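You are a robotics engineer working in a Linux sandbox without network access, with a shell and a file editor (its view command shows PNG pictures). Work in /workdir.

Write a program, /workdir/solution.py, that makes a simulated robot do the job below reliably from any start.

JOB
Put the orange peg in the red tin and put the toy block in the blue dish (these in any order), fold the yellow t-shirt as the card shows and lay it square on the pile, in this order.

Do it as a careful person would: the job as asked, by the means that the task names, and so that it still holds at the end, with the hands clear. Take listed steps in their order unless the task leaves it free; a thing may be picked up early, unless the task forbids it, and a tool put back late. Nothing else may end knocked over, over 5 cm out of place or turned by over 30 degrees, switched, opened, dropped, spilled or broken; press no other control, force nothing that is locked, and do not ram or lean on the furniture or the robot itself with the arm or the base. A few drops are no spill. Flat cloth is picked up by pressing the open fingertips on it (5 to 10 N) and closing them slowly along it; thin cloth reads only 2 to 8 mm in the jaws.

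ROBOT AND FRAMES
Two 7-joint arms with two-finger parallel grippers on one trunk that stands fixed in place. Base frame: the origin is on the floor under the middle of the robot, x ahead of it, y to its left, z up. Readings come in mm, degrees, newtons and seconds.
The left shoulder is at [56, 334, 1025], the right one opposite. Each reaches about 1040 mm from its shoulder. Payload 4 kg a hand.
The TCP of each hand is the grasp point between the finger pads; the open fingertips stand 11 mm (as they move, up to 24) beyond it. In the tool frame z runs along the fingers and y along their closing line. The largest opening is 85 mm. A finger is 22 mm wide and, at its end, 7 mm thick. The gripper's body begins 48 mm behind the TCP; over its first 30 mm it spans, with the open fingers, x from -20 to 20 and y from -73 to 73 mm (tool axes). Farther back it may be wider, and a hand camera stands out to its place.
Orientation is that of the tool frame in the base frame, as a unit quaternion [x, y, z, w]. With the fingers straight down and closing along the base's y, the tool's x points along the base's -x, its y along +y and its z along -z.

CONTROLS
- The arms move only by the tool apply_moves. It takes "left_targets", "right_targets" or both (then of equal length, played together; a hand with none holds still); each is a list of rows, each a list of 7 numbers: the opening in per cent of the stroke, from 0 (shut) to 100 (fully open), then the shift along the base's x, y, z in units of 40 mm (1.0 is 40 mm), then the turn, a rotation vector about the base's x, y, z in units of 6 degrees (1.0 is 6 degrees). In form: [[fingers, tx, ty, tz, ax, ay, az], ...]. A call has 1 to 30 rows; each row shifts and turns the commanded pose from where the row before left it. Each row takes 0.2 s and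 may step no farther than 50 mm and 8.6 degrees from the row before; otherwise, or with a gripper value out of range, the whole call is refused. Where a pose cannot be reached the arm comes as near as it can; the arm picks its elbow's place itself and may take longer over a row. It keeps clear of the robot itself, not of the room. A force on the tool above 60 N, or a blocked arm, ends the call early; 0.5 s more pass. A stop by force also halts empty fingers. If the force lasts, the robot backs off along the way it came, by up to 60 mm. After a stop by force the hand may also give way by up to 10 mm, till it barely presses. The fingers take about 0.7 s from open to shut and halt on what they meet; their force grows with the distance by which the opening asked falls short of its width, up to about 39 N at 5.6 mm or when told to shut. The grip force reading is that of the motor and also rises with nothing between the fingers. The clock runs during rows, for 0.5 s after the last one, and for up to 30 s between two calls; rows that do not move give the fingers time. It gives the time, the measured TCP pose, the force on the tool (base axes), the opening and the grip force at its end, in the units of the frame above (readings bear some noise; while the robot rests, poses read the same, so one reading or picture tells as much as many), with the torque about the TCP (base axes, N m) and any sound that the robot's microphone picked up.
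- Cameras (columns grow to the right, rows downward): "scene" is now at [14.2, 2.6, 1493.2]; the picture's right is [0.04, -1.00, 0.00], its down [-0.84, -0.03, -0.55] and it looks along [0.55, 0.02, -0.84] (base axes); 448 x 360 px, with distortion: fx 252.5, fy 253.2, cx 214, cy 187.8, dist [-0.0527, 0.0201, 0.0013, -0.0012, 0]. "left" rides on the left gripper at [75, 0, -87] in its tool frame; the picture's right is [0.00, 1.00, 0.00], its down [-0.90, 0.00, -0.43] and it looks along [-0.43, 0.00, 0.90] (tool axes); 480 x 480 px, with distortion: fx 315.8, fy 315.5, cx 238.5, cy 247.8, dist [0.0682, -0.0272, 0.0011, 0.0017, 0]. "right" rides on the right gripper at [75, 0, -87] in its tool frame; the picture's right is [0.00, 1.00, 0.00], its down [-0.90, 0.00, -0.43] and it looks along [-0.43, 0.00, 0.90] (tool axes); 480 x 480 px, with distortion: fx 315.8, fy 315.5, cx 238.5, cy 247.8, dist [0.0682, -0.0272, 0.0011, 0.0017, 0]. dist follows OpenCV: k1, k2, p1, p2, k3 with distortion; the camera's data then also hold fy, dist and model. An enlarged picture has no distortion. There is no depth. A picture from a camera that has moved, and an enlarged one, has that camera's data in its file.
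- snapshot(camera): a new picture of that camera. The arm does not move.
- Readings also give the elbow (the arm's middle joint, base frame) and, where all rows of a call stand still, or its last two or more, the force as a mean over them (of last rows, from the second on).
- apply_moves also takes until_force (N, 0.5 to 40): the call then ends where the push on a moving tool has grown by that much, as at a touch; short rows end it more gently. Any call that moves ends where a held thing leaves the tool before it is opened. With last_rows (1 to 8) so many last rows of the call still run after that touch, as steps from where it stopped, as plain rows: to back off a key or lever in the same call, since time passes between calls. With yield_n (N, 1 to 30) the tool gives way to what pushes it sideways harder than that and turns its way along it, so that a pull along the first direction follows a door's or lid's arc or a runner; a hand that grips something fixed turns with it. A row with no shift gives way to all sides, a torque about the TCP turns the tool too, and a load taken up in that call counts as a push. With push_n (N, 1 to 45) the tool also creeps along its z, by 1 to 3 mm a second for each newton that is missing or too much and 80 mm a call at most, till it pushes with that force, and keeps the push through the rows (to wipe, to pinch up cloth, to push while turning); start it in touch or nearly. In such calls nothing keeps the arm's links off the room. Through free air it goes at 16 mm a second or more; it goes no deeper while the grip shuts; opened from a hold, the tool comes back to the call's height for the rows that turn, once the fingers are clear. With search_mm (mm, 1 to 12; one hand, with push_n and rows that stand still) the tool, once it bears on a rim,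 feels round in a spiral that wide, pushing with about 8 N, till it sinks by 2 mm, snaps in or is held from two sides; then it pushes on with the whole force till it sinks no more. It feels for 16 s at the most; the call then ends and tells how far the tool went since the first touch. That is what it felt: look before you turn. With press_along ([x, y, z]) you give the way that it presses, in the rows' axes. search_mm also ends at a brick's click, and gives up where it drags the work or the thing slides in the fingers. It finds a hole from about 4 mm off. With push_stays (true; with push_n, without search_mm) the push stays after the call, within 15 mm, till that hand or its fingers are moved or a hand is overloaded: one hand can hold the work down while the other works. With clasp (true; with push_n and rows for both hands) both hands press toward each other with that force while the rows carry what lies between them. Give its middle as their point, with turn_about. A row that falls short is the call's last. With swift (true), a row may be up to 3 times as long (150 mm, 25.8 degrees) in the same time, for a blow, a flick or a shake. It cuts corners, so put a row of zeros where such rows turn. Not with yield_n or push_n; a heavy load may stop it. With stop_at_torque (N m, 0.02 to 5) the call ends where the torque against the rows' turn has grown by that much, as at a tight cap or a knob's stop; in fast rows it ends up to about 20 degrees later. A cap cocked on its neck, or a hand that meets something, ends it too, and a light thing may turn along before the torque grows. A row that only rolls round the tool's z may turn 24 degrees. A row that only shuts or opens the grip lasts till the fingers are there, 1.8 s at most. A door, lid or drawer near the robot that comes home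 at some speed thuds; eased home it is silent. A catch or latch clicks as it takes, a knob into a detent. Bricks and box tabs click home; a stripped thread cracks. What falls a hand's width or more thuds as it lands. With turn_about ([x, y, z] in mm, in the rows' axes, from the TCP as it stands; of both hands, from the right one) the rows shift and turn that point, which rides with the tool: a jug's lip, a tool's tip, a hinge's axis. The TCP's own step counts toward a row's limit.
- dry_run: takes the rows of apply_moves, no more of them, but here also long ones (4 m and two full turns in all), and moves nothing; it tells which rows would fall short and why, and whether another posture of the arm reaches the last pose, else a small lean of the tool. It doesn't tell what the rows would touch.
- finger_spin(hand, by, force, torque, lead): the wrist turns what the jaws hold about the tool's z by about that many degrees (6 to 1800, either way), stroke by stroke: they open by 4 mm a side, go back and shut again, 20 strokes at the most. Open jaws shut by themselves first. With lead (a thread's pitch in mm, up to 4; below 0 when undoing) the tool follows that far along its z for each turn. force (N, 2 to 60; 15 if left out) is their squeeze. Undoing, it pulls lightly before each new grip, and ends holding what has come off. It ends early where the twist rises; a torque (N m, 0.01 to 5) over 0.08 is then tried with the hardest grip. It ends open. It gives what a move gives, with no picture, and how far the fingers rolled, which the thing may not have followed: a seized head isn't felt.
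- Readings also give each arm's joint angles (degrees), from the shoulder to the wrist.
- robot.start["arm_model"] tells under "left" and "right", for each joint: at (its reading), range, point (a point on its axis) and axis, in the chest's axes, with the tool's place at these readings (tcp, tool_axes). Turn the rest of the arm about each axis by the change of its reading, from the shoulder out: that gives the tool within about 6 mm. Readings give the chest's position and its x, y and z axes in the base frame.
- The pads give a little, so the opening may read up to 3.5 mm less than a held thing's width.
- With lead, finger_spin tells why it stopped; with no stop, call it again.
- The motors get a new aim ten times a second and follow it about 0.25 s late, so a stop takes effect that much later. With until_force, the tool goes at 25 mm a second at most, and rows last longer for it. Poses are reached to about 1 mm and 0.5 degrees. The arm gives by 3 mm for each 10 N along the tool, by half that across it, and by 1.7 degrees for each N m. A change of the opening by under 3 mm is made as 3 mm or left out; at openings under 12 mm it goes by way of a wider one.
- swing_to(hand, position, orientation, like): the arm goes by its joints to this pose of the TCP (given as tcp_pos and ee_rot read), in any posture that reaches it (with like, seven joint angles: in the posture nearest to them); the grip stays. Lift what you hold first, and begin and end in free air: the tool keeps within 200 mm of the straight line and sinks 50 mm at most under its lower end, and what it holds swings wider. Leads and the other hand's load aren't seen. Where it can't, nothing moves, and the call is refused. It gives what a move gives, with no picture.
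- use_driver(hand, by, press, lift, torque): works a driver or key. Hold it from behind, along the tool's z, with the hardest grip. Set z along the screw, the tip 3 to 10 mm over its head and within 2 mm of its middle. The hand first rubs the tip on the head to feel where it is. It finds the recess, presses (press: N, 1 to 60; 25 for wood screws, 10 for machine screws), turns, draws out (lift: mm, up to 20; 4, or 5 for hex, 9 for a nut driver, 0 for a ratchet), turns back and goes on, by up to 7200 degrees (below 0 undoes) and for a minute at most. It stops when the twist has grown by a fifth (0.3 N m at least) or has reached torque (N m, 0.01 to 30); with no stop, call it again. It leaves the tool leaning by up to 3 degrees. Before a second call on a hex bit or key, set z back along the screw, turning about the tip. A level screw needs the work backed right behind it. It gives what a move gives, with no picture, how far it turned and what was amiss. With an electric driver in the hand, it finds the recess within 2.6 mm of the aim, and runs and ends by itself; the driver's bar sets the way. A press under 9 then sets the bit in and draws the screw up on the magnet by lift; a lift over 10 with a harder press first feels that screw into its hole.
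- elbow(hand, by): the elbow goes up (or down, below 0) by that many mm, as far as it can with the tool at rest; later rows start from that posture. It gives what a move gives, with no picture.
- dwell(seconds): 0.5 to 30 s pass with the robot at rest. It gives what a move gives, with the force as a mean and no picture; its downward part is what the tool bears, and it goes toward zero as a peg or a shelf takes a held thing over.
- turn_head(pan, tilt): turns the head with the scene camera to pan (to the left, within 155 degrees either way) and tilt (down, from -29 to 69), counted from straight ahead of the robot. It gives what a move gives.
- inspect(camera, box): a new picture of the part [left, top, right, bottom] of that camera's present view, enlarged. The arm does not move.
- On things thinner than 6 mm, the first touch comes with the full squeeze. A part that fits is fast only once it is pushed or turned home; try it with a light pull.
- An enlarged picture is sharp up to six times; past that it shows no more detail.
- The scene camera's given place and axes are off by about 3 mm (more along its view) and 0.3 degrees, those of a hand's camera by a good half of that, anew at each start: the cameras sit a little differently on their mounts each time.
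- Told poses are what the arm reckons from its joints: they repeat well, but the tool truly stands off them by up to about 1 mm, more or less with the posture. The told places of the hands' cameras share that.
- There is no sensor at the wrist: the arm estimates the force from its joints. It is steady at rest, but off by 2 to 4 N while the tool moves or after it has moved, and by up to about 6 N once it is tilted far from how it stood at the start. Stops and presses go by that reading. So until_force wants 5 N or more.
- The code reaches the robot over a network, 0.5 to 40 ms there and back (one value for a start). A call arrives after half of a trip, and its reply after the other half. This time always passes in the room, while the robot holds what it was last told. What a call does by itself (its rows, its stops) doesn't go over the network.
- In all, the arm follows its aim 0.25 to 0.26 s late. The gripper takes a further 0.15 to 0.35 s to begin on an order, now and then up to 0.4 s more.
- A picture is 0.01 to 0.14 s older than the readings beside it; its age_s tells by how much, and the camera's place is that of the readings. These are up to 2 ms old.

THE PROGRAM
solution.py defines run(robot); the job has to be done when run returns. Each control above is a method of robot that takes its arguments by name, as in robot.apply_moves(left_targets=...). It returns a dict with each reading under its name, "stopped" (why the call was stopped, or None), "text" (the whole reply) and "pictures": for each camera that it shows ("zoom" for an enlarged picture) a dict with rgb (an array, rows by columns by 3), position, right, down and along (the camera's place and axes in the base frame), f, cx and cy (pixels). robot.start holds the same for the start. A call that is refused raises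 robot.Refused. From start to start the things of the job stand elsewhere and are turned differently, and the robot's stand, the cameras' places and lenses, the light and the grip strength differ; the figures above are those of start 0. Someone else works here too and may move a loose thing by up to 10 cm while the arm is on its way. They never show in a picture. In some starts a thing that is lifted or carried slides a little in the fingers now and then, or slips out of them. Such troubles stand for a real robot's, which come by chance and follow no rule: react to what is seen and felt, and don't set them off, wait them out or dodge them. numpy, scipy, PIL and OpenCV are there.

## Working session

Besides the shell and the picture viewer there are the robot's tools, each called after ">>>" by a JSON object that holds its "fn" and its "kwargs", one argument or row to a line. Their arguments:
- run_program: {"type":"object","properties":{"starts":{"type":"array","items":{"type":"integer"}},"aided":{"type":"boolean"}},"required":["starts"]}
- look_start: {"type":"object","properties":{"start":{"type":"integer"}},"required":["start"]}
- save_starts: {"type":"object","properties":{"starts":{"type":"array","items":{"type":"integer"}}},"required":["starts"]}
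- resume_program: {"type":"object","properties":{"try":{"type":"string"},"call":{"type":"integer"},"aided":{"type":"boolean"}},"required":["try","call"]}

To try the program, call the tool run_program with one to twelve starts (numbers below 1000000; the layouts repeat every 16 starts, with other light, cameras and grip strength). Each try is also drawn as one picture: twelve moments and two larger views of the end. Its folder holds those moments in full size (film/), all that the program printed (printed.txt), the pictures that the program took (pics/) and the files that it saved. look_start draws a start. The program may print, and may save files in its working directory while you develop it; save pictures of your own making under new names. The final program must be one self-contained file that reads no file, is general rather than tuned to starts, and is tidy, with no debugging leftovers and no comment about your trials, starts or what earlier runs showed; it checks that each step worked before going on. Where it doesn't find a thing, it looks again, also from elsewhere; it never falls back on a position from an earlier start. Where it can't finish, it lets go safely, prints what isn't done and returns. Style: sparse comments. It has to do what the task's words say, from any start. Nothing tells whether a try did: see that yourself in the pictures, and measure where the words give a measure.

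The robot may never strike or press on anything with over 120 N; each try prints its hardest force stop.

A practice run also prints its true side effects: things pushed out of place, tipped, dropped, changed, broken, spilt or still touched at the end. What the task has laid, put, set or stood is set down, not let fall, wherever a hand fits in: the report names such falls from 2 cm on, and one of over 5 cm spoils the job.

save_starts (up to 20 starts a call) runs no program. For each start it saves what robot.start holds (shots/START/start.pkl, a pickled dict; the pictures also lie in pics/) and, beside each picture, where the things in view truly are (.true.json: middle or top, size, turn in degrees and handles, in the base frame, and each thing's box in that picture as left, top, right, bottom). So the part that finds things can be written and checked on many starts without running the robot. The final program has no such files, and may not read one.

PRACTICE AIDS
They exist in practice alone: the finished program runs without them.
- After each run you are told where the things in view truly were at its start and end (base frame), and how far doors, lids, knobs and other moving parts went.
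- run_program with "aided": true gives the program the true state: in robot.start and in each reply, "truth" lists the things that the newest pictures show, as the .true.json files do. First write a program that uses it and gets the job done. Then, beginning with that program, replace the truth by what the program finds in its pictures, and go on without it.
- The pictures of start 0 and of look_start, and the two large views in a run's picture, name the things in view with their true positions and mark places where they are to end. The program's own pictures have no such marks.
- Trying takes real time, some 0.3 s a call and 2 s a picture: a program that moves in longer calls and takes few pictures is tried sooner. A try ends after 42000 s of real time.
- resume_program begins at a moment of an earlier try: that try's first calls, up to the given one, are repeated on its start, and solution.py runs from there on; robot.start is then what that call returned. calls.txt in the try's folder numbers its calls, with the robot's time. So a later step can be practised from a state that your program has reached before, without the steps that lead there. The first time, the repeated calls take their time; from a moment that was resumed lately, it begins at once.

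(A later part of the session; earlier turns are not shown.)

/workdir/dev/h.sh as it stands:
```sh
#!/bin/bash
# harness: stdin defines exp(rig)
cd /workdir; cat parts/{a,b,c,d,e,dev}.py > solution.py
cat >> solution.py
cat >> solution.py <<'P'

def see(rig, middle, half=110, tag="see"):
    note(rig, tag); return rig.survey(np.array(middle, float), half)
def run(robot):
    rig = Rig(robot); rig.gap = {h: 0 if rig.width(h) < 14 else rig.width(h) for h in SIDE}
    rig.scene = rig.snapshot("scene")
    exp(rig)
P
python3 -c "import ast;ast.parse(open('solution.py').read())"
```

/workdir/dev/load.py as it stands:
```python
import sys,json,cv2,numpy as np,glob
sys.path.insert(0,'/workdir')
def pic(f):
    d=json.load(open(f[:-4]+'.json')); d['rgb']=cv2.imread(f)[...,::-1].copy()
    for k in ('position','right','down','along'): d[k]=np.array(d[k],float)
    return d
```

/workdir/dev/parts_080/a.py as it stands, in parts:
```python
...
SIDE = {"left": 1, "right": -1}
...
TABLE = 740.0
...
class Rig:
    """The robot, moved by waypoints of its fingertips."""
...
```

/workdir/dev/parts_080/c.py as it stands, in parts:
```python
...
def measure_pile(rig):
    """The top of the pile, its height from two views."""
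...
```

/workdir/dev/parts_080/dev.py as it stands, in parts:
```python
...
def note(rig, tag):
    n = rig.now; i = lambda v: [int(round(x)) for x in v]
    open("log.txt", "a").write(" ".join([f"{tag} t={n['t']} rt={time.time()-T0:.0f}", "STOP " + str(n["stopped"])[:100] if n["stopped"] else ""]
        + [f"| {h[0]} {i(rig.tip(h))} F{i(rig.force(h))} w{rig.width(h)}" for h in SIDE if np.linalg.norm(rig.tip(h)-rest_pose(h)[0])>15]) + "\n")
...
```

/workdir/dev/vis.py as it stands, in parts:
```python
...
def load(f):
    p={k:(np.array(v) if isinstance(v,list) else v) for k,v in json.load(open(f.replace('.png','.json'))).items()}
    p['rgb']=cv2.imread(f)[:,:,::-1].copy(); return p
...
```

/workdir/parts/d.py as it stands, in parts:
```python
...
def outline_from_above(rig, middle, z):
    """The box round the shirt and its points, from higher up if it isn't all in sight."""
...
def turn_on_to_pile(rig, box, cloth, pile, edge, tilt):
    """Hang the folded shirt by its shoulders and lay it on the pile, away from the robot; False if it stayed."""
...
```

>>> {"fn": "run_program", "kwargs": {
  "starts": [139,140,141,142,143,144,146,147,148,149,150,151]
}}

```text
start 139: the program ran to its end; ended at 377 s after 232 calls; force stops 0; side effects: none; picture: runs/089_start139/film.png
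truly, at the start (base frame, mm): orange peg middle [473.0, 322.0, 748.0], turned -24.0 degrees; red tin top [655.0, 385.0, 744.0], turned -90.0 degrees; toy block middle [561.0, -155.0, 756.0], turned -71.0 degrees; blue dish top [770.0, -289.0, 744.0], turned 100.0 degrees; yellow t-shirt middle [625.0, 40.0, 742.0], its own corners (two of the hem, then the upper outer ends) [[420.0, 191.0, 742.0], [420.0, -111.0, 743.0], [726.0, -190.0, 743.0], [726.0, 270.0, 743.0]], the middle of its top edge [805.0, 40.0, 742.0], 100% lying open; folded green t-shirt middle [530.0, -330.0, 791.0], turned -90.0 degrees; folded cream t-shirt middle [532.0, -325.0, 770.0], turned -89.0 degrees; folded blue t-shirt middle [527.0, -331.0, 750.0], turned -91.0 degrees; red tin middle [655.0, 385.0, 760.0], turned -90.0 degrees; blue dish middle [770.0, -289.0, 750.0], turned 100.0 degrees
truly, at the end (base frame, mm): orange peg middle [657.0, 385.0, 752.0], turned 9.0 degrees; red tin top [655.0, 385.0, 744.0], turned -90.0 degrees; toy block middle [769.0, -291.0, 760.0], turned -87.0 degrees; blue dish top [770.0, -289.0, 744.0], turned 100.0 degrees; yellow t-shirt middle [528.0, -326.0, 813.0], its own corners (two of the hem, then the upper outer ends) [[618.0, -294.0, 808.0], [607.0, -361.0, 811.0], [541.0, -282.0, 810.0], [530.0, -365.0, 813.0]], the middle of its top edge [628.0, -319.0, 802.0], 27% lying open; folded green t-shirt middle [531.0, -330.0, 791.0], turned -90.0 degrees; folded cream t-shirt middle [532.0, -325.0, 770.0], turned -89.0 degrees; folded blue t-shirt middle [527.0, -331.0, 750.0], turned -91.0 degrees; red tin middle [655.0, 385.0, 760.0], turned -90.0 degrees
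Not done: folding the t-shirt on to the pile (the t-shirt lies on the pile, but it sticks out by 16 mm).

start 140: the program ran to its end; ended at 398 s after 237 calls; force stops 0; side effects: none; picture: runs/089_start140/film.png
truly, at the start (base frame, mm): orange peg middle [522.0, 347.0, 748.0], turned -69.0 degrees; red tin top [655.0, 385.0, 744.0], turned -90.0 degrees; toy block middle [722.0, -219.0, 756.0], turned 92.0 degrees; blue dish top [744.0, -325.0, 744.0], turned -180.0 degrees; yellow t-shirt middle [624.0, 67.0, 742.0], its own corners (two of the hem, then the upper outer ends) [[416.0, 213.0, 742.0], [422.0, -88.0, 742.0], [730.0, -161.0, 743.0], [720.0, 299.0, 743.0]], the middle of its top edge [804.0, 71.0, 742.0], 100% lying open; folded green t-shirt middle [546.0, -338.0, 791.0], turned -86.0 degrees; folded cream t-shirt middle [546.0, -330.0, 770.0], turned -85.0 degrees; folded blue t-shirt middle [542.0, -338.0, 750.0], turned -87.0 degrees; red tin middle [655.0, 385.0, 760.0], turned -90.0 degrees; blue dish middle [744.0, -325.0, 750.0], turned -180.0 degrees
truly, at the end (base frame, mm): orange peg middle [658.0, 384.0, 752.0], turned 1.0 degrees; red tin top [655.0, 385.0, 744.0], turned -90.0 degrees; toy block middle [745.0, -327.0, 760.0], turned -180.0 degrees; blue dish top [744.0, -325.0, 744.0], turned -180.0 degrees; yellow t-shirt middle [521.0, -346.0, 817.0], its own corners (two of the hem, then the upper outer ends) [[586.0, -313.0, 810.0], [596.0, -375.0, 810.0], [524.0, -326.0, 806.0], [543.0, -384.0, 814.0]], the middle of its top edge [619.0, -336.0, 803.0], 26% lying open; folded green t-shirt middle [546.0, -338.0, 791.0], turned -86.0 degrees; folded cream t-shirt middle [546.0, -330.0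, 770.0], turned -85.0 degrees; folded blue t-shirt middle [542.0, -338.0, 750.0], turned -87.0 degrees; red tin middle [655.0, 385.0, 760.0], turned -90.0 degrees

start 141: the program ran to its end; ended at 354 s after 218 calls; force stops 0; side effects: none; picture: runs/089_start141/film.png
truly, at the start (base frame, mm): orange peg middle [599.0, 328.0, 748.0], turned 24.0 degrees; red tin top [568.0, 482.0, 744.0], turned -106.0 degrees; toy block middle [725.0, -206.0, 756.0], turned 108.0 degrees; blue dish top [695.0, -320.0, 744.0], turned -90.0 degrees; yellow t-shirt middle [625.0, 90.0, 742.0], its own corners (two of the hem, then the upper outer ends) [[420.0, 241.0, 742.0], [420.0, -61.0, 743.0], [726.0, -140.0, 743.0], [726.0, 320.0, 743.0]], the middle of its top edge [805.0, 90.0, 742.0], 100% lying open; folded green t-shirt middle [530.0, -280.0, 791.0], turned -90.0 degrees; folded cream t-shirt middle [532.0, -275.0, 770.0], turned -89.0 degrees; folded blue t-shirt middle [527.0, -281.0, 750.0], turned -91.0 degrees; blue dish middle [695.0, -320.0, 750.0], turned -90.0 degrees; red tin middle [568.0, 482.0, 760.0], turned -106.0 degrees
truly, at the end (base frame, mm): orange peg middle [570.0, 481.0, 752.0], turned 15.0 degrees; red tin top [568.0, 482.0, 744.0], turned -106.0 degrees; toy block middle [694.0, -322.0, 760.0], turned 91.0 degrees; blue dish top [695.0, -320.0, 744.0], turned -90.0 degrees; yellow t-shirt middle [560.0, 79.0, 760.0], its own corners (two of the hem, then the upper outer ends) [[520.0, 77.0, 787.0], [508.0, 44.0, 777.0], [554.0, 115.0, 762.0], [518.0, 52.0, 750.0]], the middle of its top edge [501.0, 73.0, 775.0], 20% lying open; red tin middle [568.0, 482.0, 760.0], turned -106.0 degrees; folded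 green t-shirt middle [530.0, -280.0, 791.0], turned -90.0 degrees; folded cream t-shirt middle [532.0, -275.0, 770.0], turned -89.0 degrees; folded blue t-shirt middle [527.0, -281.0, 750.0], turned -91.0 degrees; blue dish middle [695.0, -320.0, 750.0], turned -90.0 degrees
Not done: folding the t-shirt on to the pile (an arm could not carry the cloth).

start 142: the program ran to its end; ended at 373 s after 225 calls; force stops 0; side effects: none; picture: runs/089_start142/film.png
truly, at the start (base frame, mm): orange peg middle [550.0, 394.0, 748.0], turned -68.0 degrees; red tin top [655.0, 435.0, 744.0], turned -90.0 degrees; toy block middle [727.0, -188.0, 756.0], turned 77.0 degrees; blue dish top [695.0, -320.0, 744.0], turned -90.0 degrees; yellow t-shirt middle [622.0, 119.0, 742.0], its own corners (two of the hem, then the upper outer ends) [[415.0, 267.0, 742.0], [419.0, -34.0, 742.0], [726.0, -110.0, 743.0], [720.0, 350.0, 743.0]], the middle of its top edge [802.0, 121.0, 742.0], 100% lying open; folded green t-shirt middle [530.0, -280.0, 791.0], turned -90.0 degrees; folded cream t-shirt middle [532.0, -275.0, 770.0], turned -89.0 degrees; folded blue t-shirt middle [527.0, -281.0, 750.0], turned -91.0 degrees; red tin middle [655.0, 435.0, 760.0], turned -90.0 degrees; blue dish middle [695.0, -320.0, 750.0], turned -90.0 degrees
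truly, at the end (base frame, mm): orange peg middle [655.0, 432.0, 752.0], turned 10.0 degrees; red tin top [655.0, 435.0, 744.0], turned -90.0 degrees; toy block middle [696.0, -318.0, 760.0], turned 92.0 degrees; blue dish top [695.0, -320.0, 744.0], turned -90.0 degrees; yellow t-shirt middle [523.0, -273.0, 812.0], its own corners (two of the hem, then the upper outer ends) [[624.0, -255.0, 820.0], [614.0, -313.0, 812.0], [548.0, -223.0, 810.0], [522.0, -333.0, 814.0]], the middle of its top edge [612.0, -260.0, 813.0], 27% lying open; red tin middle [655.0, 435.0, 760.0], turned -90.0 degrees; folded green t-shirt middle [531.0, -280.0, 791.0], turned -90.0 degrees; folded cream t-shirt middle [532.0, -275.0, 770.0], turned -89.0 degrees; folded blue t-shirt middle [527.0, -281.0, 750.0], turned -91.0 degrees; blue dish middle [695.0, -320.0, 750.0], turned -90.0 degrees

start 143: the program ran to its end; ended at 360 s after 223 calls; force stops 0; side effects: none; picture: runs/089_start143/film.png
truly, at the start (base frame, mm): orange peg middle [517.0, 438.0, 748.0], turned 131.0 degrees; red tin top [655.0, 385.0, 744.0], turned -90.0 degrees; toy block middle [728.0, -273.0, 756.0], turned -43.0 degrees; blue dish top [695.0, -370.0, 744.0], turned -90.0 degrees; yellow t-shirt middle [633.0, 57.0, 742.0], its own corners (two of the hem, then the upper outer ends) [[441.0, 224.0, 742.0], [416.0, -76.0, 742.0], [714.0, -180.0, 743.0], [752.0, 279.0, 743.0]], the middle of its top edge [812.0, 43.0, 742.0], 100% lying open; red tin middle [655.0, 385.0, 760.0], turned -90.0 degrees; folded green t-shirt middle [530.0, -330.0, 791.0], turned -90.0 degrees; folded cream t-shirt middle [532.0, -325.0, 770.0], turned -89.0 degrees; folded blue t-shirt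 middle [527.0, -331.0, 750.0], turned -91.0 degrees
truly, at the end (base frame, mm): orange peg middle [660.0, 386.0, 752.0], turned -171.0 degrees; red tin top [655.0, 385.0, 744.0], turned -90.0 degrees; toy block middle [697.0, -374.0, 760.0], turned -94.0 degrees; blue dish top [695.0, -370.0, 744.0], turned -90.0 degrees; yellow t-shirt middle [509.0, -329.0, 817.0], its own corners (two of the hem, then the upper outer ends) [[589.0, -302.0, 811.0], [583.0, -372.0, 811.0], [515.0, -282.0, 811.0], [521.0, -390.0, 816.0]], the middle of its top edge [605.0, -320.0, 803.0], 25% lying open; folded green t-shirt middle [531.0, -330.0, 791.0], turned -90.0 degrees; folded cream t-shirt middle [532.0, -325.0, 770.0], turned -89.0 degrees; folded blue t-shirt middle [527.0, -331.0, 750.0], turned -91.0 degrees; red tin middle [655.0, 385.0, 760.0], turned -90.0 degrees; blue dish middle [695.0, -370.0, 750.0], turned -90.0 degrees

start 144: the program ran to its end; ended at 354 s after 227 calls; force stops 0; side effects: none; picture: runs/089_start144/film.png
truly, at the start (base frame, mm): orange peg middle [529.0, 347.0, 748.0], turned -12.0 degrees; red tin top [655.0, 435.0, 744.0], turned -90.0 degrees; toy block middle [752.0, -198.0, 756.0], turned -147.0 degrees; blue dish top [695.0, -320.0, 744.0], turned -90.0 degrees; yellow t-shirt middle [640.0, 113.0, 742.0], its own corners (two of the hem, then the upper outer ends) [[443.0, 274.0, 742.0], [427.0, -27.0, 742.0], [729.0, -123.0, 743.0], [753.0, 337.0, 743.0]], the middle of its top edge [820.0, 103.0, 742.0], 100% lying open; red tin middle [655.0, 435.0, 760.0], turned -90.0 degrees; folded green t-shirt middle [530.0, -280.0, 791.0], turned -90.0 degrees; folded cream t-shirt middle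 [532.0, -275.0, 770.0], turned -89.0 degrees; folded blue t-shirt middle [527.0, -281.0, 750.0], turned -91.0 degrees
truly, at the end (base frame, mm): orange peg middle [656.0, 433.0, 752.0], turned 12.0 degrees; red tin top [655.0, 435.0, 744.0], turned -90.0 degrees; toy block middle [696.0, -323.0, 760.0], turned -179.0 degrees; blue dish top [695.0, -320.0, 744.0], turned -90.0 degrees; yellow t-shirt middle [510.0, -281.0, 813.0], its own corners (two of the hem, then the upper outer ends) [[587.0, -261.0, 810.0], [607.0, -318.0, 811.0], [498.0, -233.0, 810.0], [523.0, -330.0, 814.0]], the middle of its top edge [610.0, -288.0, 809.0], 27% lying open; red tin middle [655.0, 435.0, 760.0], turned -90.0 degrees; folded green t-shirt middle [531.0, -280.0, 791.0], turned -90.0 degrees; folded cream t-shirt middle [532.0, -275.0, 770.0], turned -89.0 degrees; folded blue t-shirt middle [527.0, -281.0, 750.0], turned -91.0 degrees; blue dish middle [695.0, -320.0, 750.0], turned -90.0 degrees

start 146: the program ran to its end; ended at 403 s after 246 calls; force stops 0; side effects: none; picture: runs/089_start146/film.png
truly, at the start (base frame, mm): orange peg middle [471.0, 388.0, 748.0], turned 29.0 degrees; red tin top [655.0, 385.0, 744.0], turned -90.0 degrees; toy block middle [770.0, -219.0, 756.0], turned -109.0 degrees; blue dish top [695.0, -370.0, 744.0], turned -90.0 degrees; yellow t-shirt middle [641.0, 57.0, 742.0], its own corners (two of the hem, then the upper outer ends) [[442.0, 215.0, 742.0], [430.0, -85.0, 742.0], [732.0, -177.0, 743.0], [751.0, 283.0, 743.0]], the middle of its top edge [821.0, 49.0, 742.0], 100% lying open; folded green t-shirt middle [530.0, -330.0, 791.0], turned -90.0 degrees; folded cream t-shirt middle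 [532.0, -325.0, 770.0], turned -89.0 degrees; folded blue t-shirt middle [527.0, -331.0, 750.0], turned -91.0 degrees; red tin middle [655.0, 385.0, 760.0], turned -90.0 degrees; blue dish middle [695.0, -370.0, 750.0], turned -90.0 degrees
truly, at the end (base frame, mm): orange peg middle [657.0, 383.0, 752.0], turned 6.0 degrees; red tin top [655.0, 385.0, 744.0], turned -90.0 degrees; toy block middle [695.0, -372.0, 760.0], turned -93.0 degrees; blue dish top [695.0, -370.0, 744.0], turned -90.0 degrees; yellow t-shirt middle [515.0, -329.0, 815.0], its own corners (two of the hem, then the upper outer ends) [[597.0, -313.0, 810.0], [587.0, -364.0, 810.0], [542.0, -290.0, 810.0], [538.0, -375.0, 814.0]], the middle of its top edge [612.0, -329.0, 803.0], 26% lying open; folded green t-shirt middle [531.0, -336.0, 791.0], turned -89.0 degrees; folded cream t-shirt middle [532.0, -325.0, 770.0], turned -89.0 degrees; folded blue t-shirt middle [527.0, -332.0, 750.0], turned -91.0 degrees; red tin middle [655.0, 385.0, 760.0], turned -90.0 degrees; blue dish middle [695.0, -370.0, 750.0], turned -90.0 degrees

start 147: the program ran to its end; ended at 440 s after 267 calls; force stops 0; side effects: none; picture: runs/089_start147/film.png
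truly, at the start (base frame, mm): orange peg middle [500.0, 358.0, 748.0], turned 108.0 degrees; red tin top [705.0, 385.0, 744.0], turned -90.0 degrees; toy block middle [663.0, -162.0, 756.0], turned 6.0 degrees; blue dish top [745.0, -370.0, 744.0], turned -90.0 degrees; yellow t-shirt middle [688.0, 54.0, 742.0], its own corners (two of the hem, then the upper outer ends) [[482.0, 203.0, 742.0], [484.0, -98.0, 743.0], [790.0, -176.0, 743.0], [787.0, 285.0, 743.0]], the middle of its top edge [868.0, 55.0, 742.0], 100% lying open; folded green t-shirt middle [580.0, -330.0, 791.0], turned -90.0 degrees; folded cream t-shirt middle [582.0, -325.0, 770.0], turned -89.0 degrees; folded blue t-shirt middle [577.0, -331.0, 750.0], turned -91.0 degrees; red tin middle [705.0, 385.0, 760.0], turned -90.0 degrees; blue dish middle [745.0, -370.0, 750.0], turned -90.0 degrees
truly, at the end (base frame, mm): orange peg middle [707.0, 383.0, 752.0], turned -180.0 degrees; red tin top [705.0, 385.0, 744.0], turned -90.0 degrees; toy block middle [746.0, -371.0, 760.0], turned -3.0 degrees; blue dish top [745.0, -370.0, 744.0], turned -90.0 degrees; yellow t-shirt middle [561.0, -342.0, 816.0], its own corners (two of the hem, then the upper outer ends) [[618.0, -302.0, 810.0], [642.0, -360.0, 810.0], [582.0, -302.0, 810.0], [596.0, -392.0, 814.0]], the middle of its top edge [650.0, -336.0, 804.0], 24% lying open; folded green t-shirt middle [581.0, -330.0, 791.0], turned -90.0 degrees; folded cream t-shirt middle [582.0, -325.0, 770.0], turned -89.0 degrees; folded blue t-shirt middle [577.0, -331.0, 750.0], turned -91.0 degrees; red tin middle [705.0, 385.0, 760.0], turned -90.0 degrees; blue dish middle [745.0, -370.0, 750.0], turned -90.0 degrees

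start 148: the program ran to its end; ended at 372 s after 239 calls; force stops 0; side effects: none; picture: runs/089_start148/film.png
truly, at the start (base frame, mm): orange peg middle [518.0, 287.0, 748.0], turned 12.0 degrees; red tin top [655.0, 385.0, 744.0], turned -90.0 degrees; toy block middle [693.0, -256.0, 756.0], turned 173.0 degrees; blue dish top [695.0, -370.0, 744.0], turned -90.0 degrees; yellow t-shirt middle [616.0, 59.0, 742.0], its own corners (two of the hem, then the upper outer ends) [[406.0, 203.0, 742.0], [416.0, -98.0, 742.0], [725.0, -167.0, 743.0], [709.0, 293.0, 743.0]], the middle of its top edge [796.0, 65.0, 742.0], 100% lying open; folded green t-shirt middle [531.0, -330.0, 791.0], turned -90.0 degrees; folded cream t-shirt middle [532.0, -325.0, 770.0], turned -89.0 degrees; red tin middle [655.0, 385.0, 760.0], turned -90.0 degrees; folded blue t-shirt middle [527.0, -331.0, 750.0], turned -91.0 degrees; blue dish middle [695.0, -370.0, 750.0], turned -90.0 degrees
truly, at the end (base frame, mm): orange peg middle [658.0, 383.0, 752.0], turned 9.0 degrees; red tin top [655.0, 385.0, 744.0], turned -90.0 degrees; toy block middle [696.0, -371.0, 760.0], turned 87.0 degrees; blue dish top [695.0, -370.0, 744.0], turned -90.0 degrees; yellow t-shirt middle [516.0, -337.0, 815.0], its own corners (two of the hem, then the upper outer ends) [[592.0, -306.0, 816.0], [599.0, -363.0, 813.0], [552.0, -291.0, 811.0], [524.0, -384.0, 820.0]], the middle of its top edge [611.0, -338.0, 808.0], 26% lying open; folded green t-shirt middle [531.0, -330.0, 791.0], turned -90.0 degrees; folded cream t-shirt middle [532.0, -325.0, 770.0], turned -89.0 degrees; folded blue t-shirt middle [527.0, -331.0, 750.0], turned -91.0 degrees; red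 tin middle [655.0, 385.0, 760.0], turned -90.0 degrees; blue dish middle [695.0, -370.0, 750.0], turned -90.0 degrees

start 149: the program ran to its end; ended at 359 s after 225 calls; force stops 0; side effects: none; picture: runs/089_start149/film.png
truly, at the start (base frame, mm): orange peg middle [545.0, 478.0, 748.0], turned -103.0 degrees; red tin top [655.0, 385.0, 744.0], turned -90.0 degrees; toy block middle [713.0, -223.0, 756.0], turned 2.0 degrees; blue dish top [695.0, -370.0, 744.0], turned -90.0 degrees; yellow t-shirt middle [629.0, 51.0, 742.0], its own corners (two of the hem, then the upper outer ends) [[437.0, 217.0, 742.0], [412.0, -83.0, 742.0], [711.0, -187.0, 743.0], [748.0, 272.0, 743.0]], the middle of its top edge [808.0, 36.0, 742.0], 100% lying open; red tin middle [655.0, 385.0, 760.0], turned -90.0 degrees; folded green t-shirt middle [530.0, -330.0, 791.0], turned -90.0 degrees; folded cream t-shirt middle [532.0, -325.0, 770.0], turned -89.0 degrees; folded blue t-shirt middle [527.0, -331.0, 750.0], turned -91.0 degrees
truly, at the end (base frame, mm): orange peg middle [661.0, 385.0, 752.0], turned -180.0 degrees; red tin top [655.0, 385.0, 744.0], turned -90.0 degrees; toy block middle [695.0, -371.0, 760.0], turned -3.0 degrees; blue dish top [695.0, -370.0, 744.0], turned -90.0 degrees; yellow t-shirt middle [512.0, -337.0, 815.0], its own corners (two of the hem, then the upper outer ends) [[589.0, -311.0, 810.0], [599.0, -375.0, 809.0], [535.0, -281.0, 810.0], [516.0, -402.0, 817.0]], the middle of its top edge [603.0, -340.0, 807.0], 25% lying open; folded green t-shirt middle [531.0, -330.0, 791.0], turned -90.0 degrees; folded cream t-shirt middle [532.0, -325.0, 770.0], turned -89.0 degrees; folded blue t-shirt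 middle [527.0, -331.0, 750.0], turned -91.0 degrees; red tin middle [655.0, 385.0, 760.0], turned -90.0 degrees; blue dish middle [695.0, -370.0, 750.0], turned -90.0 degrees

start 150: the program ran to its end; ended at 361 s after 227 calls; force stops 0; side effects: none; picture: runs/089_start150/film.png
truly, at the start (base frame, mm): orange peg middle [560.0, 444.0, 748.0], turned 9.0 degrees; red tin top [655.0, 335.0, 744.0], turned -90.0 degrees; toy block middle [776.0, -267.0, 756.0], turned 148.0 degrees; blue dish top [695.0, -420.0, 744.0], turned -90.0 degrees; yellow t-shirt middle [625.0, -10.0, 742.0], its own corners (two of the hem, then the upper outer ends) [[420.0, 141.0, 742.0], [420.0, -161.0, 743.0], [726.0, -240.0, 743.0], [726.0, 220.0, 743.0]], the middle of its top edge [805.0, -10.0, 742.0], 100% lying open; red tin middle [655.0, 335.0, 760.0], turned -90.0 degrees; folded green t-shirt middle [530.0, -380.0, 791.0], turned -90.0 degrees; folded cream t-shirt middle [532.0, -375.0, 770.0], turned -89.0 degrees; folded blue t-shirt middle [527.0, -381.0, 750.0], turned -91.0 degrees; blue dish middle [695.0, -420.0, 750.0], turned -90.0 degrees
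truly, at the end (base frame, mm): orange peg middle [657.0, 334.0, 752.0], turned 5.0 degrees; red tin top [655.0, 335.0, 744.0], turned -90.0 degrees; toy block middle [693.0, -421.0, 760.0], turned 172.0 degrees; blue dish top [695.0, -420.0, 744.0], turned -90.0 degrees; yellow t-shirt middle [522.0, -381.0, 813.0], its own corners (two of the hem, then the upper outer ends) [[610.0, -360.0, 810.0], [601.0, -423.0, 811.0], [552.0, -342.0, 810.0], [533.0, -416.0, 813.0]], the middle of its top edge [615.0, -388.0, 809.0], 26% lying open; folded green t-shirt middle [531.0, -380.0, 791.0], turned -90.0 degrees; folded cream t-shirt middle [532.0, -375.0, 770.0], turned -89.0 degrees; folded blue t-shirt middle [527.0, -381.0, 750.0], turned -91.0 degrees; blue dish middle [695.0, -420.0, 750.0], turned -90.0 degrees; red tin middle [655.0, 335.0, 760.0], turned -90.0 degrees

start 151: the program ran to its end; ended at 350 s after 225 calls; force stops 0; side effects: none; picture: runs/089_start151/film.png
truly, at the start (base frame, mm): orange peg middle [493.0, 303.0, 748.0], turned -118.0 degrees; red tin top [614.0, 363.0, 744.0], turned 75.0 degrees; toy block middle [586.0, -161.0, 756.0], turned 158.0 degrees; blue dish top [695.0, -370.0, 744.0], turned -90.0 degrees; yellow t-shirt middle [625.0, 40.0, 742.0], its own corners (two of the hem, then the upper outer ends) [[420.0, 191.0, 742.0], [420.0, -111.0, 743.0], [726.0, -190.0, 743.0], [726.0, 270.0, 743.0]], the middle of its top edge [805.0, 40.0, 742.0], 100% lying open; folded green t-shirt middle [530.0, -330.0, 791.0], turned -90.0 degrees; folded cream t-shirt middle [532.0, -325.0, 770.0], turned -89.0 degrees; folded blue t-shirt middle [527.0, -331.0, 750.0], turned -91.0 degrees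; red tin middle [614.0, 363.0, 760.0], turned 75.0 degrees; blue dish middle [695.0, -370.0, 750.0], turned -90.0 degrees
truly, at the end (base frame, mm): orange peg middle [620.0, 360.0, 752.0], turned 179.0 degrees; red tin top [614.0, 363.0, 744.0], turned 75.0 degrees; toy block middle [692.0, -370.0, 760.0], turned 177.0 degrees; blue dish top [695.0, -370.0, 744.0], turned -90.0 degrees; yellow t-shirt middle [514.0, -324.0, 815.0], its own corners (two of the hem, then the upper outer ends) [[602.0, -312.0, 811.0], [584.0, -343.0, 812.0], [533.0, -259.0, 810.0], [543.0, -374.0, 818.0]], the middle of its top edge [603.0, -332.0, 811.0], 24% lying open; folded green t-shirt middle [531.0, -330.0, 791.0], turned -90.0 degrees; folded cream t-shirt middle [532.0, -325.0, 770.0], turned -89.0 degrees; folded blue t-shirt middle [527.0, -331.0, 750.0], turned -91.0 degrees; red tin middle [614.0, 363.0, 760.0], turned 75.0 degrees; blue dish middle [695.0, -370.0, 750.0], turned -90.0 degrees
```

```bash
cd /workdir && cp solution.py dev/final_089.py && cp -r parts dev/parts_089; python3 dev/fin2.py 089; cat runs/089_*/printed.txt
```

```text
139 near/far/right/left [-10   8  -1  -5] 198 x 174 turn 0 fill 0.91
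140 near/far/right/left [  1 -12   9   4] 187 x 192 turn -1 fill 0.88
142 near/far/right/left [-4 -4 -5  4] 187 x 177 turn -3 fill 0.93
143 near/far/right/left [ 0 -8  4  5] 193 x 178 turn -5 fill 0.87
144 near/far/right/left [ 4 -6  1 -5] 197 x 176 turn 0 fill 0.90
146 near/far/right/left [ 0 -6 -2  6] 191 x 181 turn -2 fill 0.92
147 near/far/right/left [  0  -4   2 -11] 194 x 170 turn 0 fill 0.88
148 near/far/right/left [ 0 -2 -1 -5] 195 x 174 turn -1 fill 0.90
149 near/far/right/left [ -2 -12   3  -5] 189 x 171 turn -3 fill 0.91
150 near/far/right/left [-2 -2  9  6] 186 x 184 turn -5 fill 0.91
151 near/far/right/left [  6  -4 -10   3] 194 x 170 turn -3 fill 0.90
Not done: folding the t-shirt on to the pile (the t-shirt lies on the pile, but it sticks out by 16 mm).
Not done: folding the t-shirt on to the pile (an arm could not carry the cloth).
```

View /tmp/a.png

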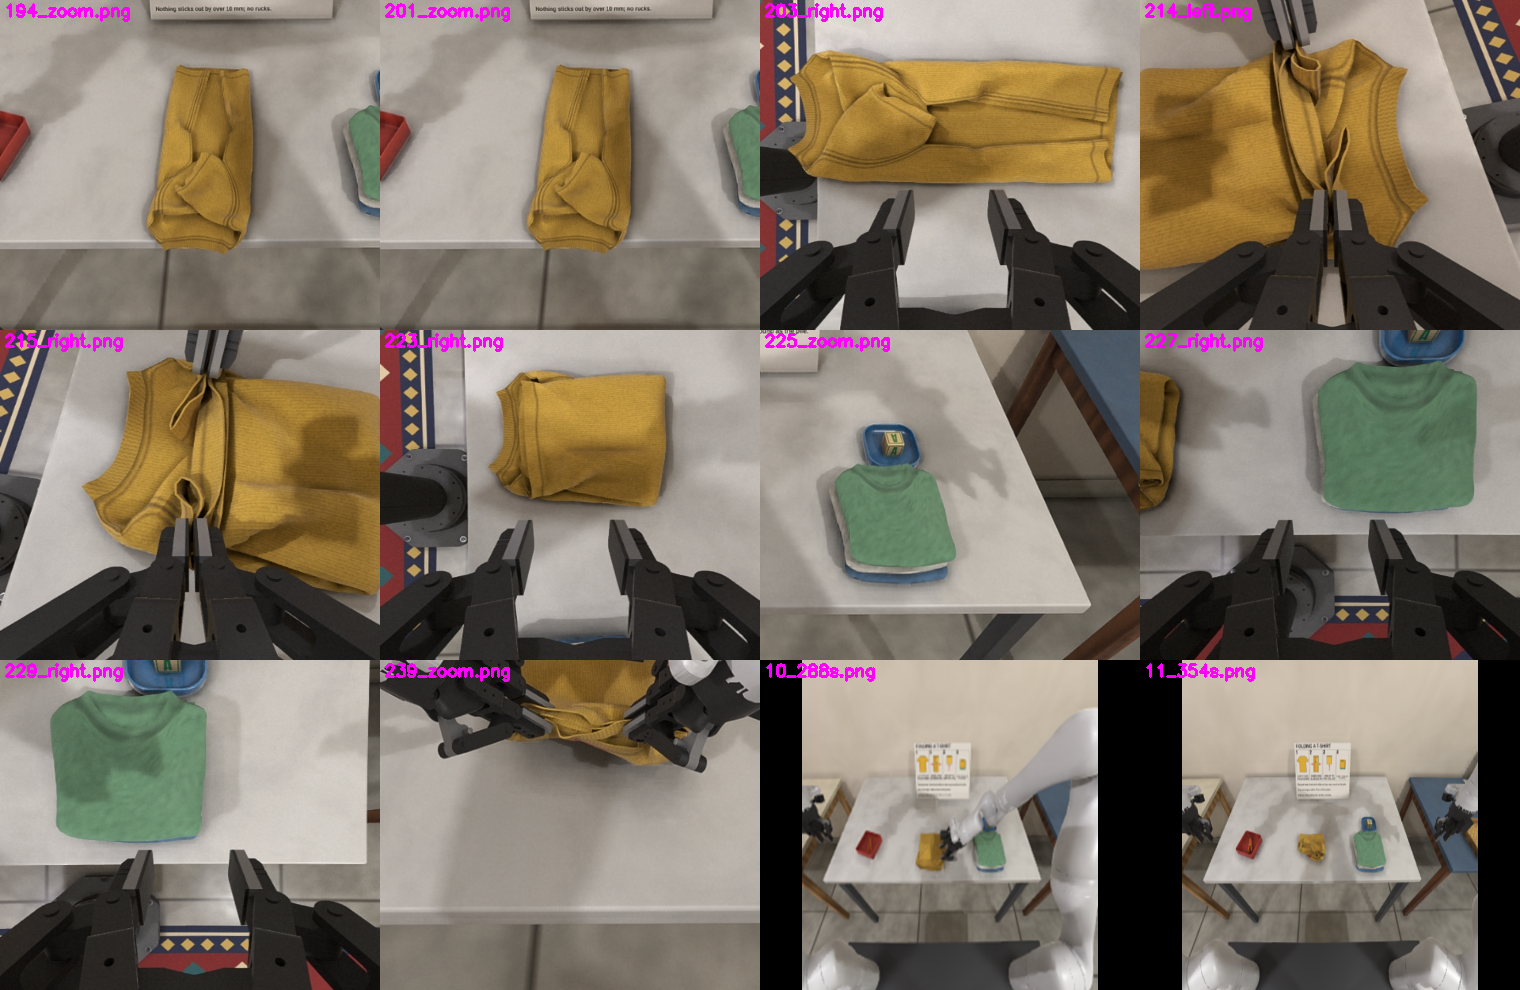

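```bash
cd /workdir; cmp solution.py dev/final_089.py && echo same; tail -52 runs/089_start141/calls.txt | tr '\n' ';'; echo; ls runs/089_start141/pics | grep png | tail -14 | tr '\n' ' '; python3 - <<'E'
import cv2,glob,numpy as np
fs=sorted(glob.glob('/workdir/runs/089_start141/pics/*.png'))[-10:]+sorted(glob.glob('/workdir/runs/089_start141/film/*.png'))[-2:]
ims=[]
for f in fs:
    im=cv2.resize(cv2.imread(f),(380,330)); cv2.putText(im,f.split('/')[-1],(4,16),0,.55,(255,0,255),2); ims.append(im)
cv2.imwrite('/tmp/a.png',np.vstack([np.hstack(ims[i:i+4]) for i in range(0,12,4)]))
E
```

```text
same
167 252.9 s apply_moves;168 257.1 s apply_moves;169 257.1 s inspect;170 261.2 s apply_moves;171 261.2 s snapshot;172 264.8 s apply_moves;173 265.9 s apply_moves;174 267.4 s apply_moves;175 268.6 s apply_moves;176 270.0 s apply_moves;177 271.9 s apply_moves;178 272.6 s apply_moves;179 274.2 s apply_moves;180 279.0 s apply_moves;181 279.0 s snapshot;182 279.0 s snapshot;183 280.0 s apply_moves;184 281.1 s apply_moves;185 282.6 s apply_moves;186 284.7 s apply_moves;187 288.4 s apply_moves;188 290.4 s apply_moves;189 290.4 s snapshot;190 293.8 s apply_moves;191 293.8 s inspect;192 296.8 s apply_moves;193 296.9 s snapshot;194 298.6 s apply_moves;195 298.6 s snapshot;196 303.1 s apply_moves;197 304.2 s apply_moves;198 307.4 s apply_moves;199 308.7 s apply_moves;200 310.0 s apply_moves;201 313.2 s apply_moves;202 314.5 s apply_moves;203 317.2 s apply_moves;204 317.3 s inspect;205 318.3 s apply_moves;206 319.0 s apply_moves;207 319.8 s apply_moves;208 320.5 s apply_moves;209 321.2 s apply_moves;210 326.6 s apply_moves;211 328.6 s apply_moves;212 329.7 s apply_moves;213 331.0 s apply_moves;214 331.7 s apply_moves;215 332.8 s apply_moves;216 337.0 s swing_to;217 337.7 s apply_moves;218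 354.2 s swing_to;
159_right.png 171_zoom.png 175_right.png 187_zoom.png 194_zoom.png 201_zoom.png 203_right.png 214_left.png 215_right.png 223_right.png 225_zoom.png 227_right.png 229_right.png 239_zoom.png 
```

View /tmp/a.png

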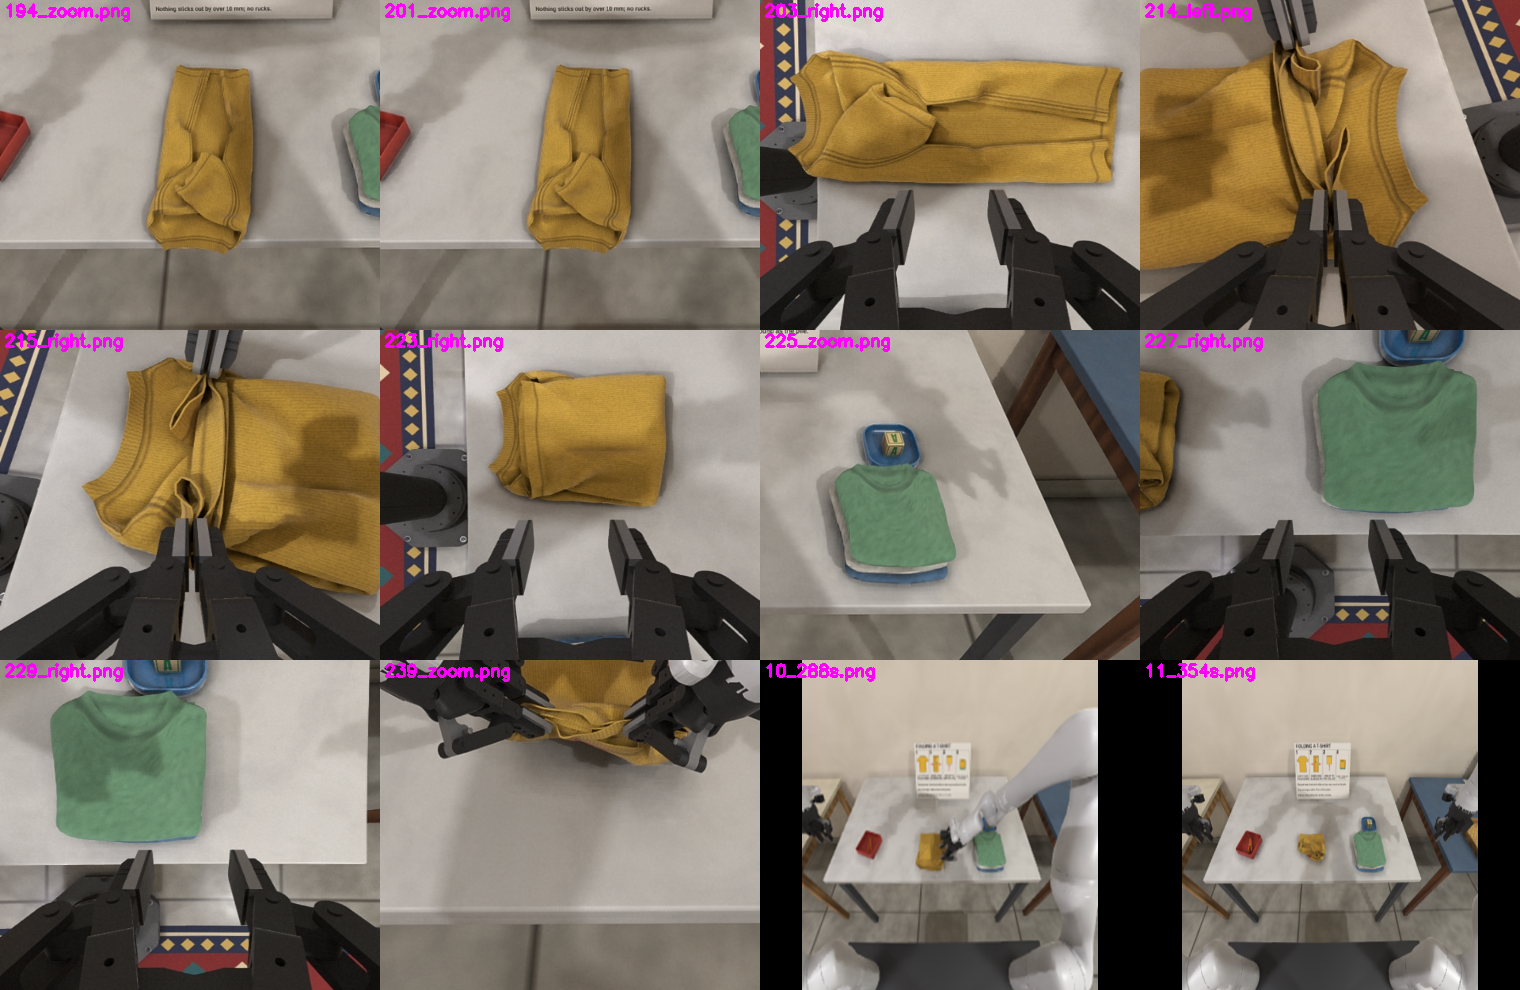

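```bash
cd /workdir && cat > /tmp/e141.py <<'E'

_s2 = Rig.send
def _j(self, rows, **o):
    ok = _s2(self, rows, **o)
    open("log.txt","a").write("   q " + str([[int(a) for a in self.now[h+"_joint angles"]] for h in SIDE]) + " e" + str([[int(a) for a in self.now[h+"_elbow"]] for h in SIDE]) + f" t={self.now['t']}\n")
    if not ok: open("log.txt","a").write("TEXT " + " / ".join(l for l in self.now["text"].splitlines() if not l.startswith(("left_","right_","chest","head","t:")))[:700] + "\n")
    return ok
Rig.send = _j
def exp(rig):
    open("log.txt","a").write(str([[j["range"] for j in rig.robot.start["arm_model"][h]["joints"]] for h in SIDE] if "arm_model" in rig.robot.start and "joints" in rig.robot.start["arm_model"]["left"] else "") + "\n")
    box, cloth = outline_from_above(rig, np.array([550,70,TABLE]), TABLE + 8)
    pile = measure_pile(rig)
    try:
        turn_on_to_pile(rig, box, cloth, pile, 410, 15)
    except Trouble as t:
        note(rig, str(t))
E
dev/h.sh < /tmp/e141.py
```

```text
(no output)
```

>>> {"fn": "resume_program", "kwargs": {
  "try": "089_start141",
  "call": 189
}}

```text
start 141: the program ran to its end; ended at 323 s after 22 calls; force stops 0; side effects: kt tee is still touched; picture: runs/090_start141/film.png
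truly, at the start (base frame, mm): orange peg middle [599.0, 328.0, 748.0], turned 24.0 degrees; red tin top [568.0, 482.0, 744.0], turned -106.0 degrees; toy block middle [725.0, -206.0, 756.0], turned 108.0 degrees; blue dish top [695.0, -320.0, 744.0], turned -90.0 degrees; yellow t-shirt middle [625.0, 90.0, 742.0], its own corners (two of the hem, then the upper outer ends) [[420.0, 241.0, 742.0], [420.0, -61.0, 743.0], [726.0, -140.0, 743.0], [726.0, 320.0, 743.0]], the middle of its top edge [805.0, 90.0, 742.0], 100% lying open; folded green t-shirt middle [530.0, -280.0, 791.0], turned -90.0 degrees; folded cream t-shirt middle [532.0, -275.0, 770.0], turned -89.0 degrees; folded blue t-shirt middle [527.0, -281.0, 750.0], turned -91.0 degrees; blue dish middle [695.0, -320.0, 750.0], turned -90.0 degrees; red tin middle [568.0, 482.0, 760.0], turned -106.0 degrees
truly, at the end (base frame, mm): orange peg middle [570.0, 481.0, 752.0], turned 15.0 degrees; red tin top [568.0, 482.0, 744.0], turned -106.0 degrees; toy block middle [694.0, -322.0, 760.0], turned 91.0 degrees; blue dish top [695.0, -320.0, 744.0], turned -90.0 degrees; yellow t-shirt middle [568.0, 75.0, 799.0], its own corners (two of the hem, then the upper outer ends) [[534.0, 76.0, 860.0], [516.0, 44.0, 838.0], [569.0, 108.0, 827.0], [540.0, 43.0, 804.0]], the middle of its top edge [521.0, 67.0, 863.0], 16% lying open; folded cream t-shirt middle [532.0, -275.0, 770.0], turned -89.0 degrees; folded green t-shirt middle [530.0, -280.0, 791.0], turned -90.0 degrees; folded blue t-shirt middle [527.0, -281.0, 750.0], turned -91.0 degrees; red tin middle [568.0, 482.0, 760.0], turned -106.0 degrees; blue dish middle [695.0, -320.0, 750.0], turned -90.0 degrees
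```

```bash
cd /workdir && cp dev/final_089.py solution.py; cat runs/090*/log.txt; python3 -c "
import pickle; s=pickle.load(open('shots/13/start.pkl','rb')); print(s['arm_model'])" | cut -c1-2500
```

```text
   q [[-30, 19, 2, 92, 0, 67, 33], [23, 35, 7, 83, -33, 58, 90]] e[[180, 407, 1420], [286, -239, 1368]] t=291.7
   q [[-30, 19, 2, 92, 0, 67, 33], [-1, 23, 44, 93, -16, 70, 48]] e[[180, 407, 1420], [229, -341, 1410]] t=295.8
   q [[-30, 19, 2, 92, 0, 67, 33], [68, 3, 43, 128, 18, 28, -40]] e[[180, 407, 1420], [77, -305, 1445]] t=298.7
   q [[-30, 19, 2, 92, 0, 67, 33], [64, -5, 67, 132, 7, 24, -2]] e[[180, 407, 1420], [54, -363, 1444]] t=300.5
   q [[-32, 43, -43, 115, -26, 23, 126], [171, -42, 135, 119, 37, 0, 35]] e[[294, 489, 1335], [339, -358, 1339]] t=304.9
   q [[-32, 43, -43, 115, -26, 23, 126], [171, -42, 135, 119, 38, 0, 35]] e[[294, 489, 1335], [338, -356, 1340]] t=306.0
   q [[-31, 49, -45, 122, -27, 10, 129], [175, -49, 134, 123, -23, -12, 97]] e[[324, 500, 1303], [377, -340, 1301]] t=309.2
   q [[-31, 56, -45, 122, -25, 4, 132], [175, -56, 133, 123, -25, -18, 103]] e[[352, 518, 1260], [409, -343, 1259]] t=310.6
   q [[-31, 57, -45, 122, -25, 3, 132], [175, -58, 133, 122, -24, -18, 103]] e[[357, 520, 1255], [416, -342, 1250]] t=311.9
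down t=311.9 rt=903  | l [462, 128, 751] F[0, -1, 1] w70.7 | r [451, 51, 748] F[-3, -2, 8] w72.4
   q [[-28, 57, -42, 115, -24, 9, 130], [174, -57, 135, 117, -24, -12, 104]] e[[366, 501, 1257], [414, -344, 1251]] t=315.0
shut t=315.0 rt=959  | l [499, 122, 751] F[2, -2, 7] w8.2 | r [488, 51, 751] F[-4, -2, 9] w6.8
   q [[-28, 55, -42, 116, -24, 10, 129], [175, -56, 136, 117, -25, -11, 104]] e[[362, 498, 1266], [408, -342, 1261]] t=315.8
   q [[-24, 45, -37, 110, -26, 25, 120], [160, -70, 101, 111, -89, -37, 173]] e[[327, 455, 1324], [435, -446, 1175]] t=319.6
behind 0 t=319.6 rt=1029  | l [515, 123, 820] F[1, -2, 0] w7.5 | r [511, 47, 820] F[-2, -2, -1] w6.1
!! right hand out of reach, approached as far as the arm can: row 1 (row 1: joint 7 at its end (1 is at the shoulder); short by 4.0 mm and 0.0 degrees) q[[-22, 43, -36, 107, -26, 28, 117], [159, -75, 94, 109, -88, -46, 175]] t=320.4 rt=1041  | l [526, 121, 833] F[1, -1, 0] w7.5 | r [518, 46, 829] F[-1, -1, -2] w6.1
   q [[-22, 43, -36, 107, -26, 28, 117], [159, -75, 94, 109, -88, -46, 175]] e[[324, 448, 1331], [446, -458, 1134]] t=320.4
TEXT right hand out of reach, approached as far as the arm can: row 1 (row 1: joint 7 at its end (1 is at the shoulder); short by 4.0 mm and 0.0 degrees) / left joints allow a turn about the tool's z of: [140.0, -330.0] / right joints allow a turn about the tool's z of: [350.0, 0.0]
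!! right hand out of reach, approached as far as the arm can: row 1 (row 1: joint 7 at its end (1 is at the shoulder); short by 23.0 mm and 1.0 degrees) q[[-20, 43, -33, 101, -25, 34, 114], [160, -77, 92, 109, -87, -48, 174]] t=321.3 rt=1054  | l [546, 120, 845] F[-1, -1, 1] w7.5 | r [520, 46, 830] F[0, 0, 0] w6.1
   q [[-20, 43, -33, 101, -25, 34, 114], [160, -77, 92, 109, -87, -48, 174]] e[[328, 436, 1332], [448, -459, 1123]] t=321.3
TEXT right hand out of reach, approached as far as the arm can: row 1 (row 1: joint 7 at its end (1 is at the shoulder); short by 23.0 mm and 1.0 degrees) / left joints allow a turn about the tool's z of: [140.0, -320.0] / right joints allow a turn about the tool's z of: [350.0, 0.0]
!! right hand out of reach, approached as far as the arm can: row 1 (row 1: joint 7 at its end (1 is at the shoulder); short by 23.0 mm and 2.0 degrees) q[[-18, 42, -32, 98, -24, 38, 110], [160, -76, 93, 109, -87, -47, 174]] t=322.1 rt=1066  | l [554, 118, 864] F[-2, -3, -2] w7.1 | r [521, 47, 832] F[1, 2, 2] w6.1
   q [[-18, 42, -32, 98, -24, 38, 110], [160, -76, 93, 109, -87, -47, 174]] e[[323, 426, 1338], [446, -458, 1129]] t=322.1
TEXT right hand out of reach, approached as far as the arm can: row 1 (row 1: joint 7 at its end (1 is at the shoulder); short by 23.0 mm and 2.0 degrees) / left joints allow a turn about the tool's z of: [140.0, -320.0] / right joints allow a turn about the tool's z of: [350.0, 0.0]
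!! right hand out of reach, approached as far as the arm can: row 1 (row 1: joint 7 at its end (1 is at the shoulder); short by 12.0 mm and 0.0 degrees) q[[-16, 40, -32, 99, -25, 37, 108], [158, -77, 91, 110, -88, -48, 175]] t=322.9 rt=1076  | l [546, 98, 870] F[0, -3, 0] w7.1 | r [517, 35, 835] F[0, 0, 1] w6.1
   q [[-16, 40, -32, 99, -25, 37, 108], [158, -77, 91, 110, -88, -48, 175]] e[[319, 414, 1346], [444, -470, 1123]] t=322.9
TEXT right hand out of reach, approached as far as the arm can: row 1 (row 1: joint 7 at its end (1 is at the shoulder); short by 12.0 mm and 0.0 degrees) / left joints allow a turn about the tool's z of: [140.0, -310.0] / right joints allow a turn about the tool's z of: [350.0, 0.0]
an arm could not carry the cloth t=322.9 rt=1076  | l [546, 98, 870] F[0, -3, 0] w7.1 | r [517, 35, 835] F[0, 0, 1] w6.1
{'left': {'at': [-34.45, 39.82, -62.31, 84.96, 35.68, 76.74, 149.42], 'range': [[-175.0, 175.0], [-126.0, 126.0], [-175.0, 175.0], [2.0, 145.0], [-175.0, 175.0], [-117.0, 117.0], [-175.0, 175.0]], 'point': [[60.0, 330.0, -128.4], [57.0, 334.4, 0.0], [164.5, 415.9, 161.6], [273.6, 487.2, 326.8], [446.5, 379.3, 282.7], [535.3, 326.7, 258.4], [535.3, 326.7, 91.0]], 'axis': [[0.0, 0.0, -1.0], [-0.5657, 0.8246, 0.0], [0.5281, 0.3622, 0.7681], [0.2979, 0.7679, -0.567], [0.8385, -0.4944, -0.229], [0.5081, 0.8613, 0.0008], [0.0007, 0.0005, -1.0]], 'slides': [False, False, False, False, False, False, False], 'tcp': [535.4, 326.7, -51.1], 'tool_axes': [[-1.0, -0.0008, -0.0007], [-0.0008, 1.0, 0.0005], [0.0007, 0.0005, -1.0]]}, 'right': {'at': [6.31, 22.39, -34.68, 81.52, 12.99, 79.92, 138.71], 'range': [[-175.0, 175.0], [-126.0, 126.0], [-175.0, 175.0], [2.0, 145.0], [-175.0, 175.0], [-117.0, 117.0], [-175.0, 175.0]], 'point': [[60.0, -330.0, -128.4], [60.6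, -335.3, 0.0], [140.9, -332.9, 194.5], [216.7, -319.2, 390.4], [367.3, -179.3, 355.7], [445.7, -110.5, 337.3], [446.3, -110.8, 169.8]], 'axis': [[0.0, 0.0, 1.0], [-0.1099, 0.9939, 0.0], [-0.3785, -0.0419, -0.9246], [-0.6134, 0.7595, 0.2167], [-0.7414, -0.6483, 0.1734], [-0.6589, 0.7522, -0.0048], [-0.0044, 0.0026, 1.0]], 'slides': [False, False, False, False, False, False, False], 'tcp': [446.9, -111.1, 27.8], 'tool_axes': [[-1.0, 0.0013, -0.0044], [0.0013, 1.0, -0.0026], [0.0044, -0.0026, -1.0]]}}
```

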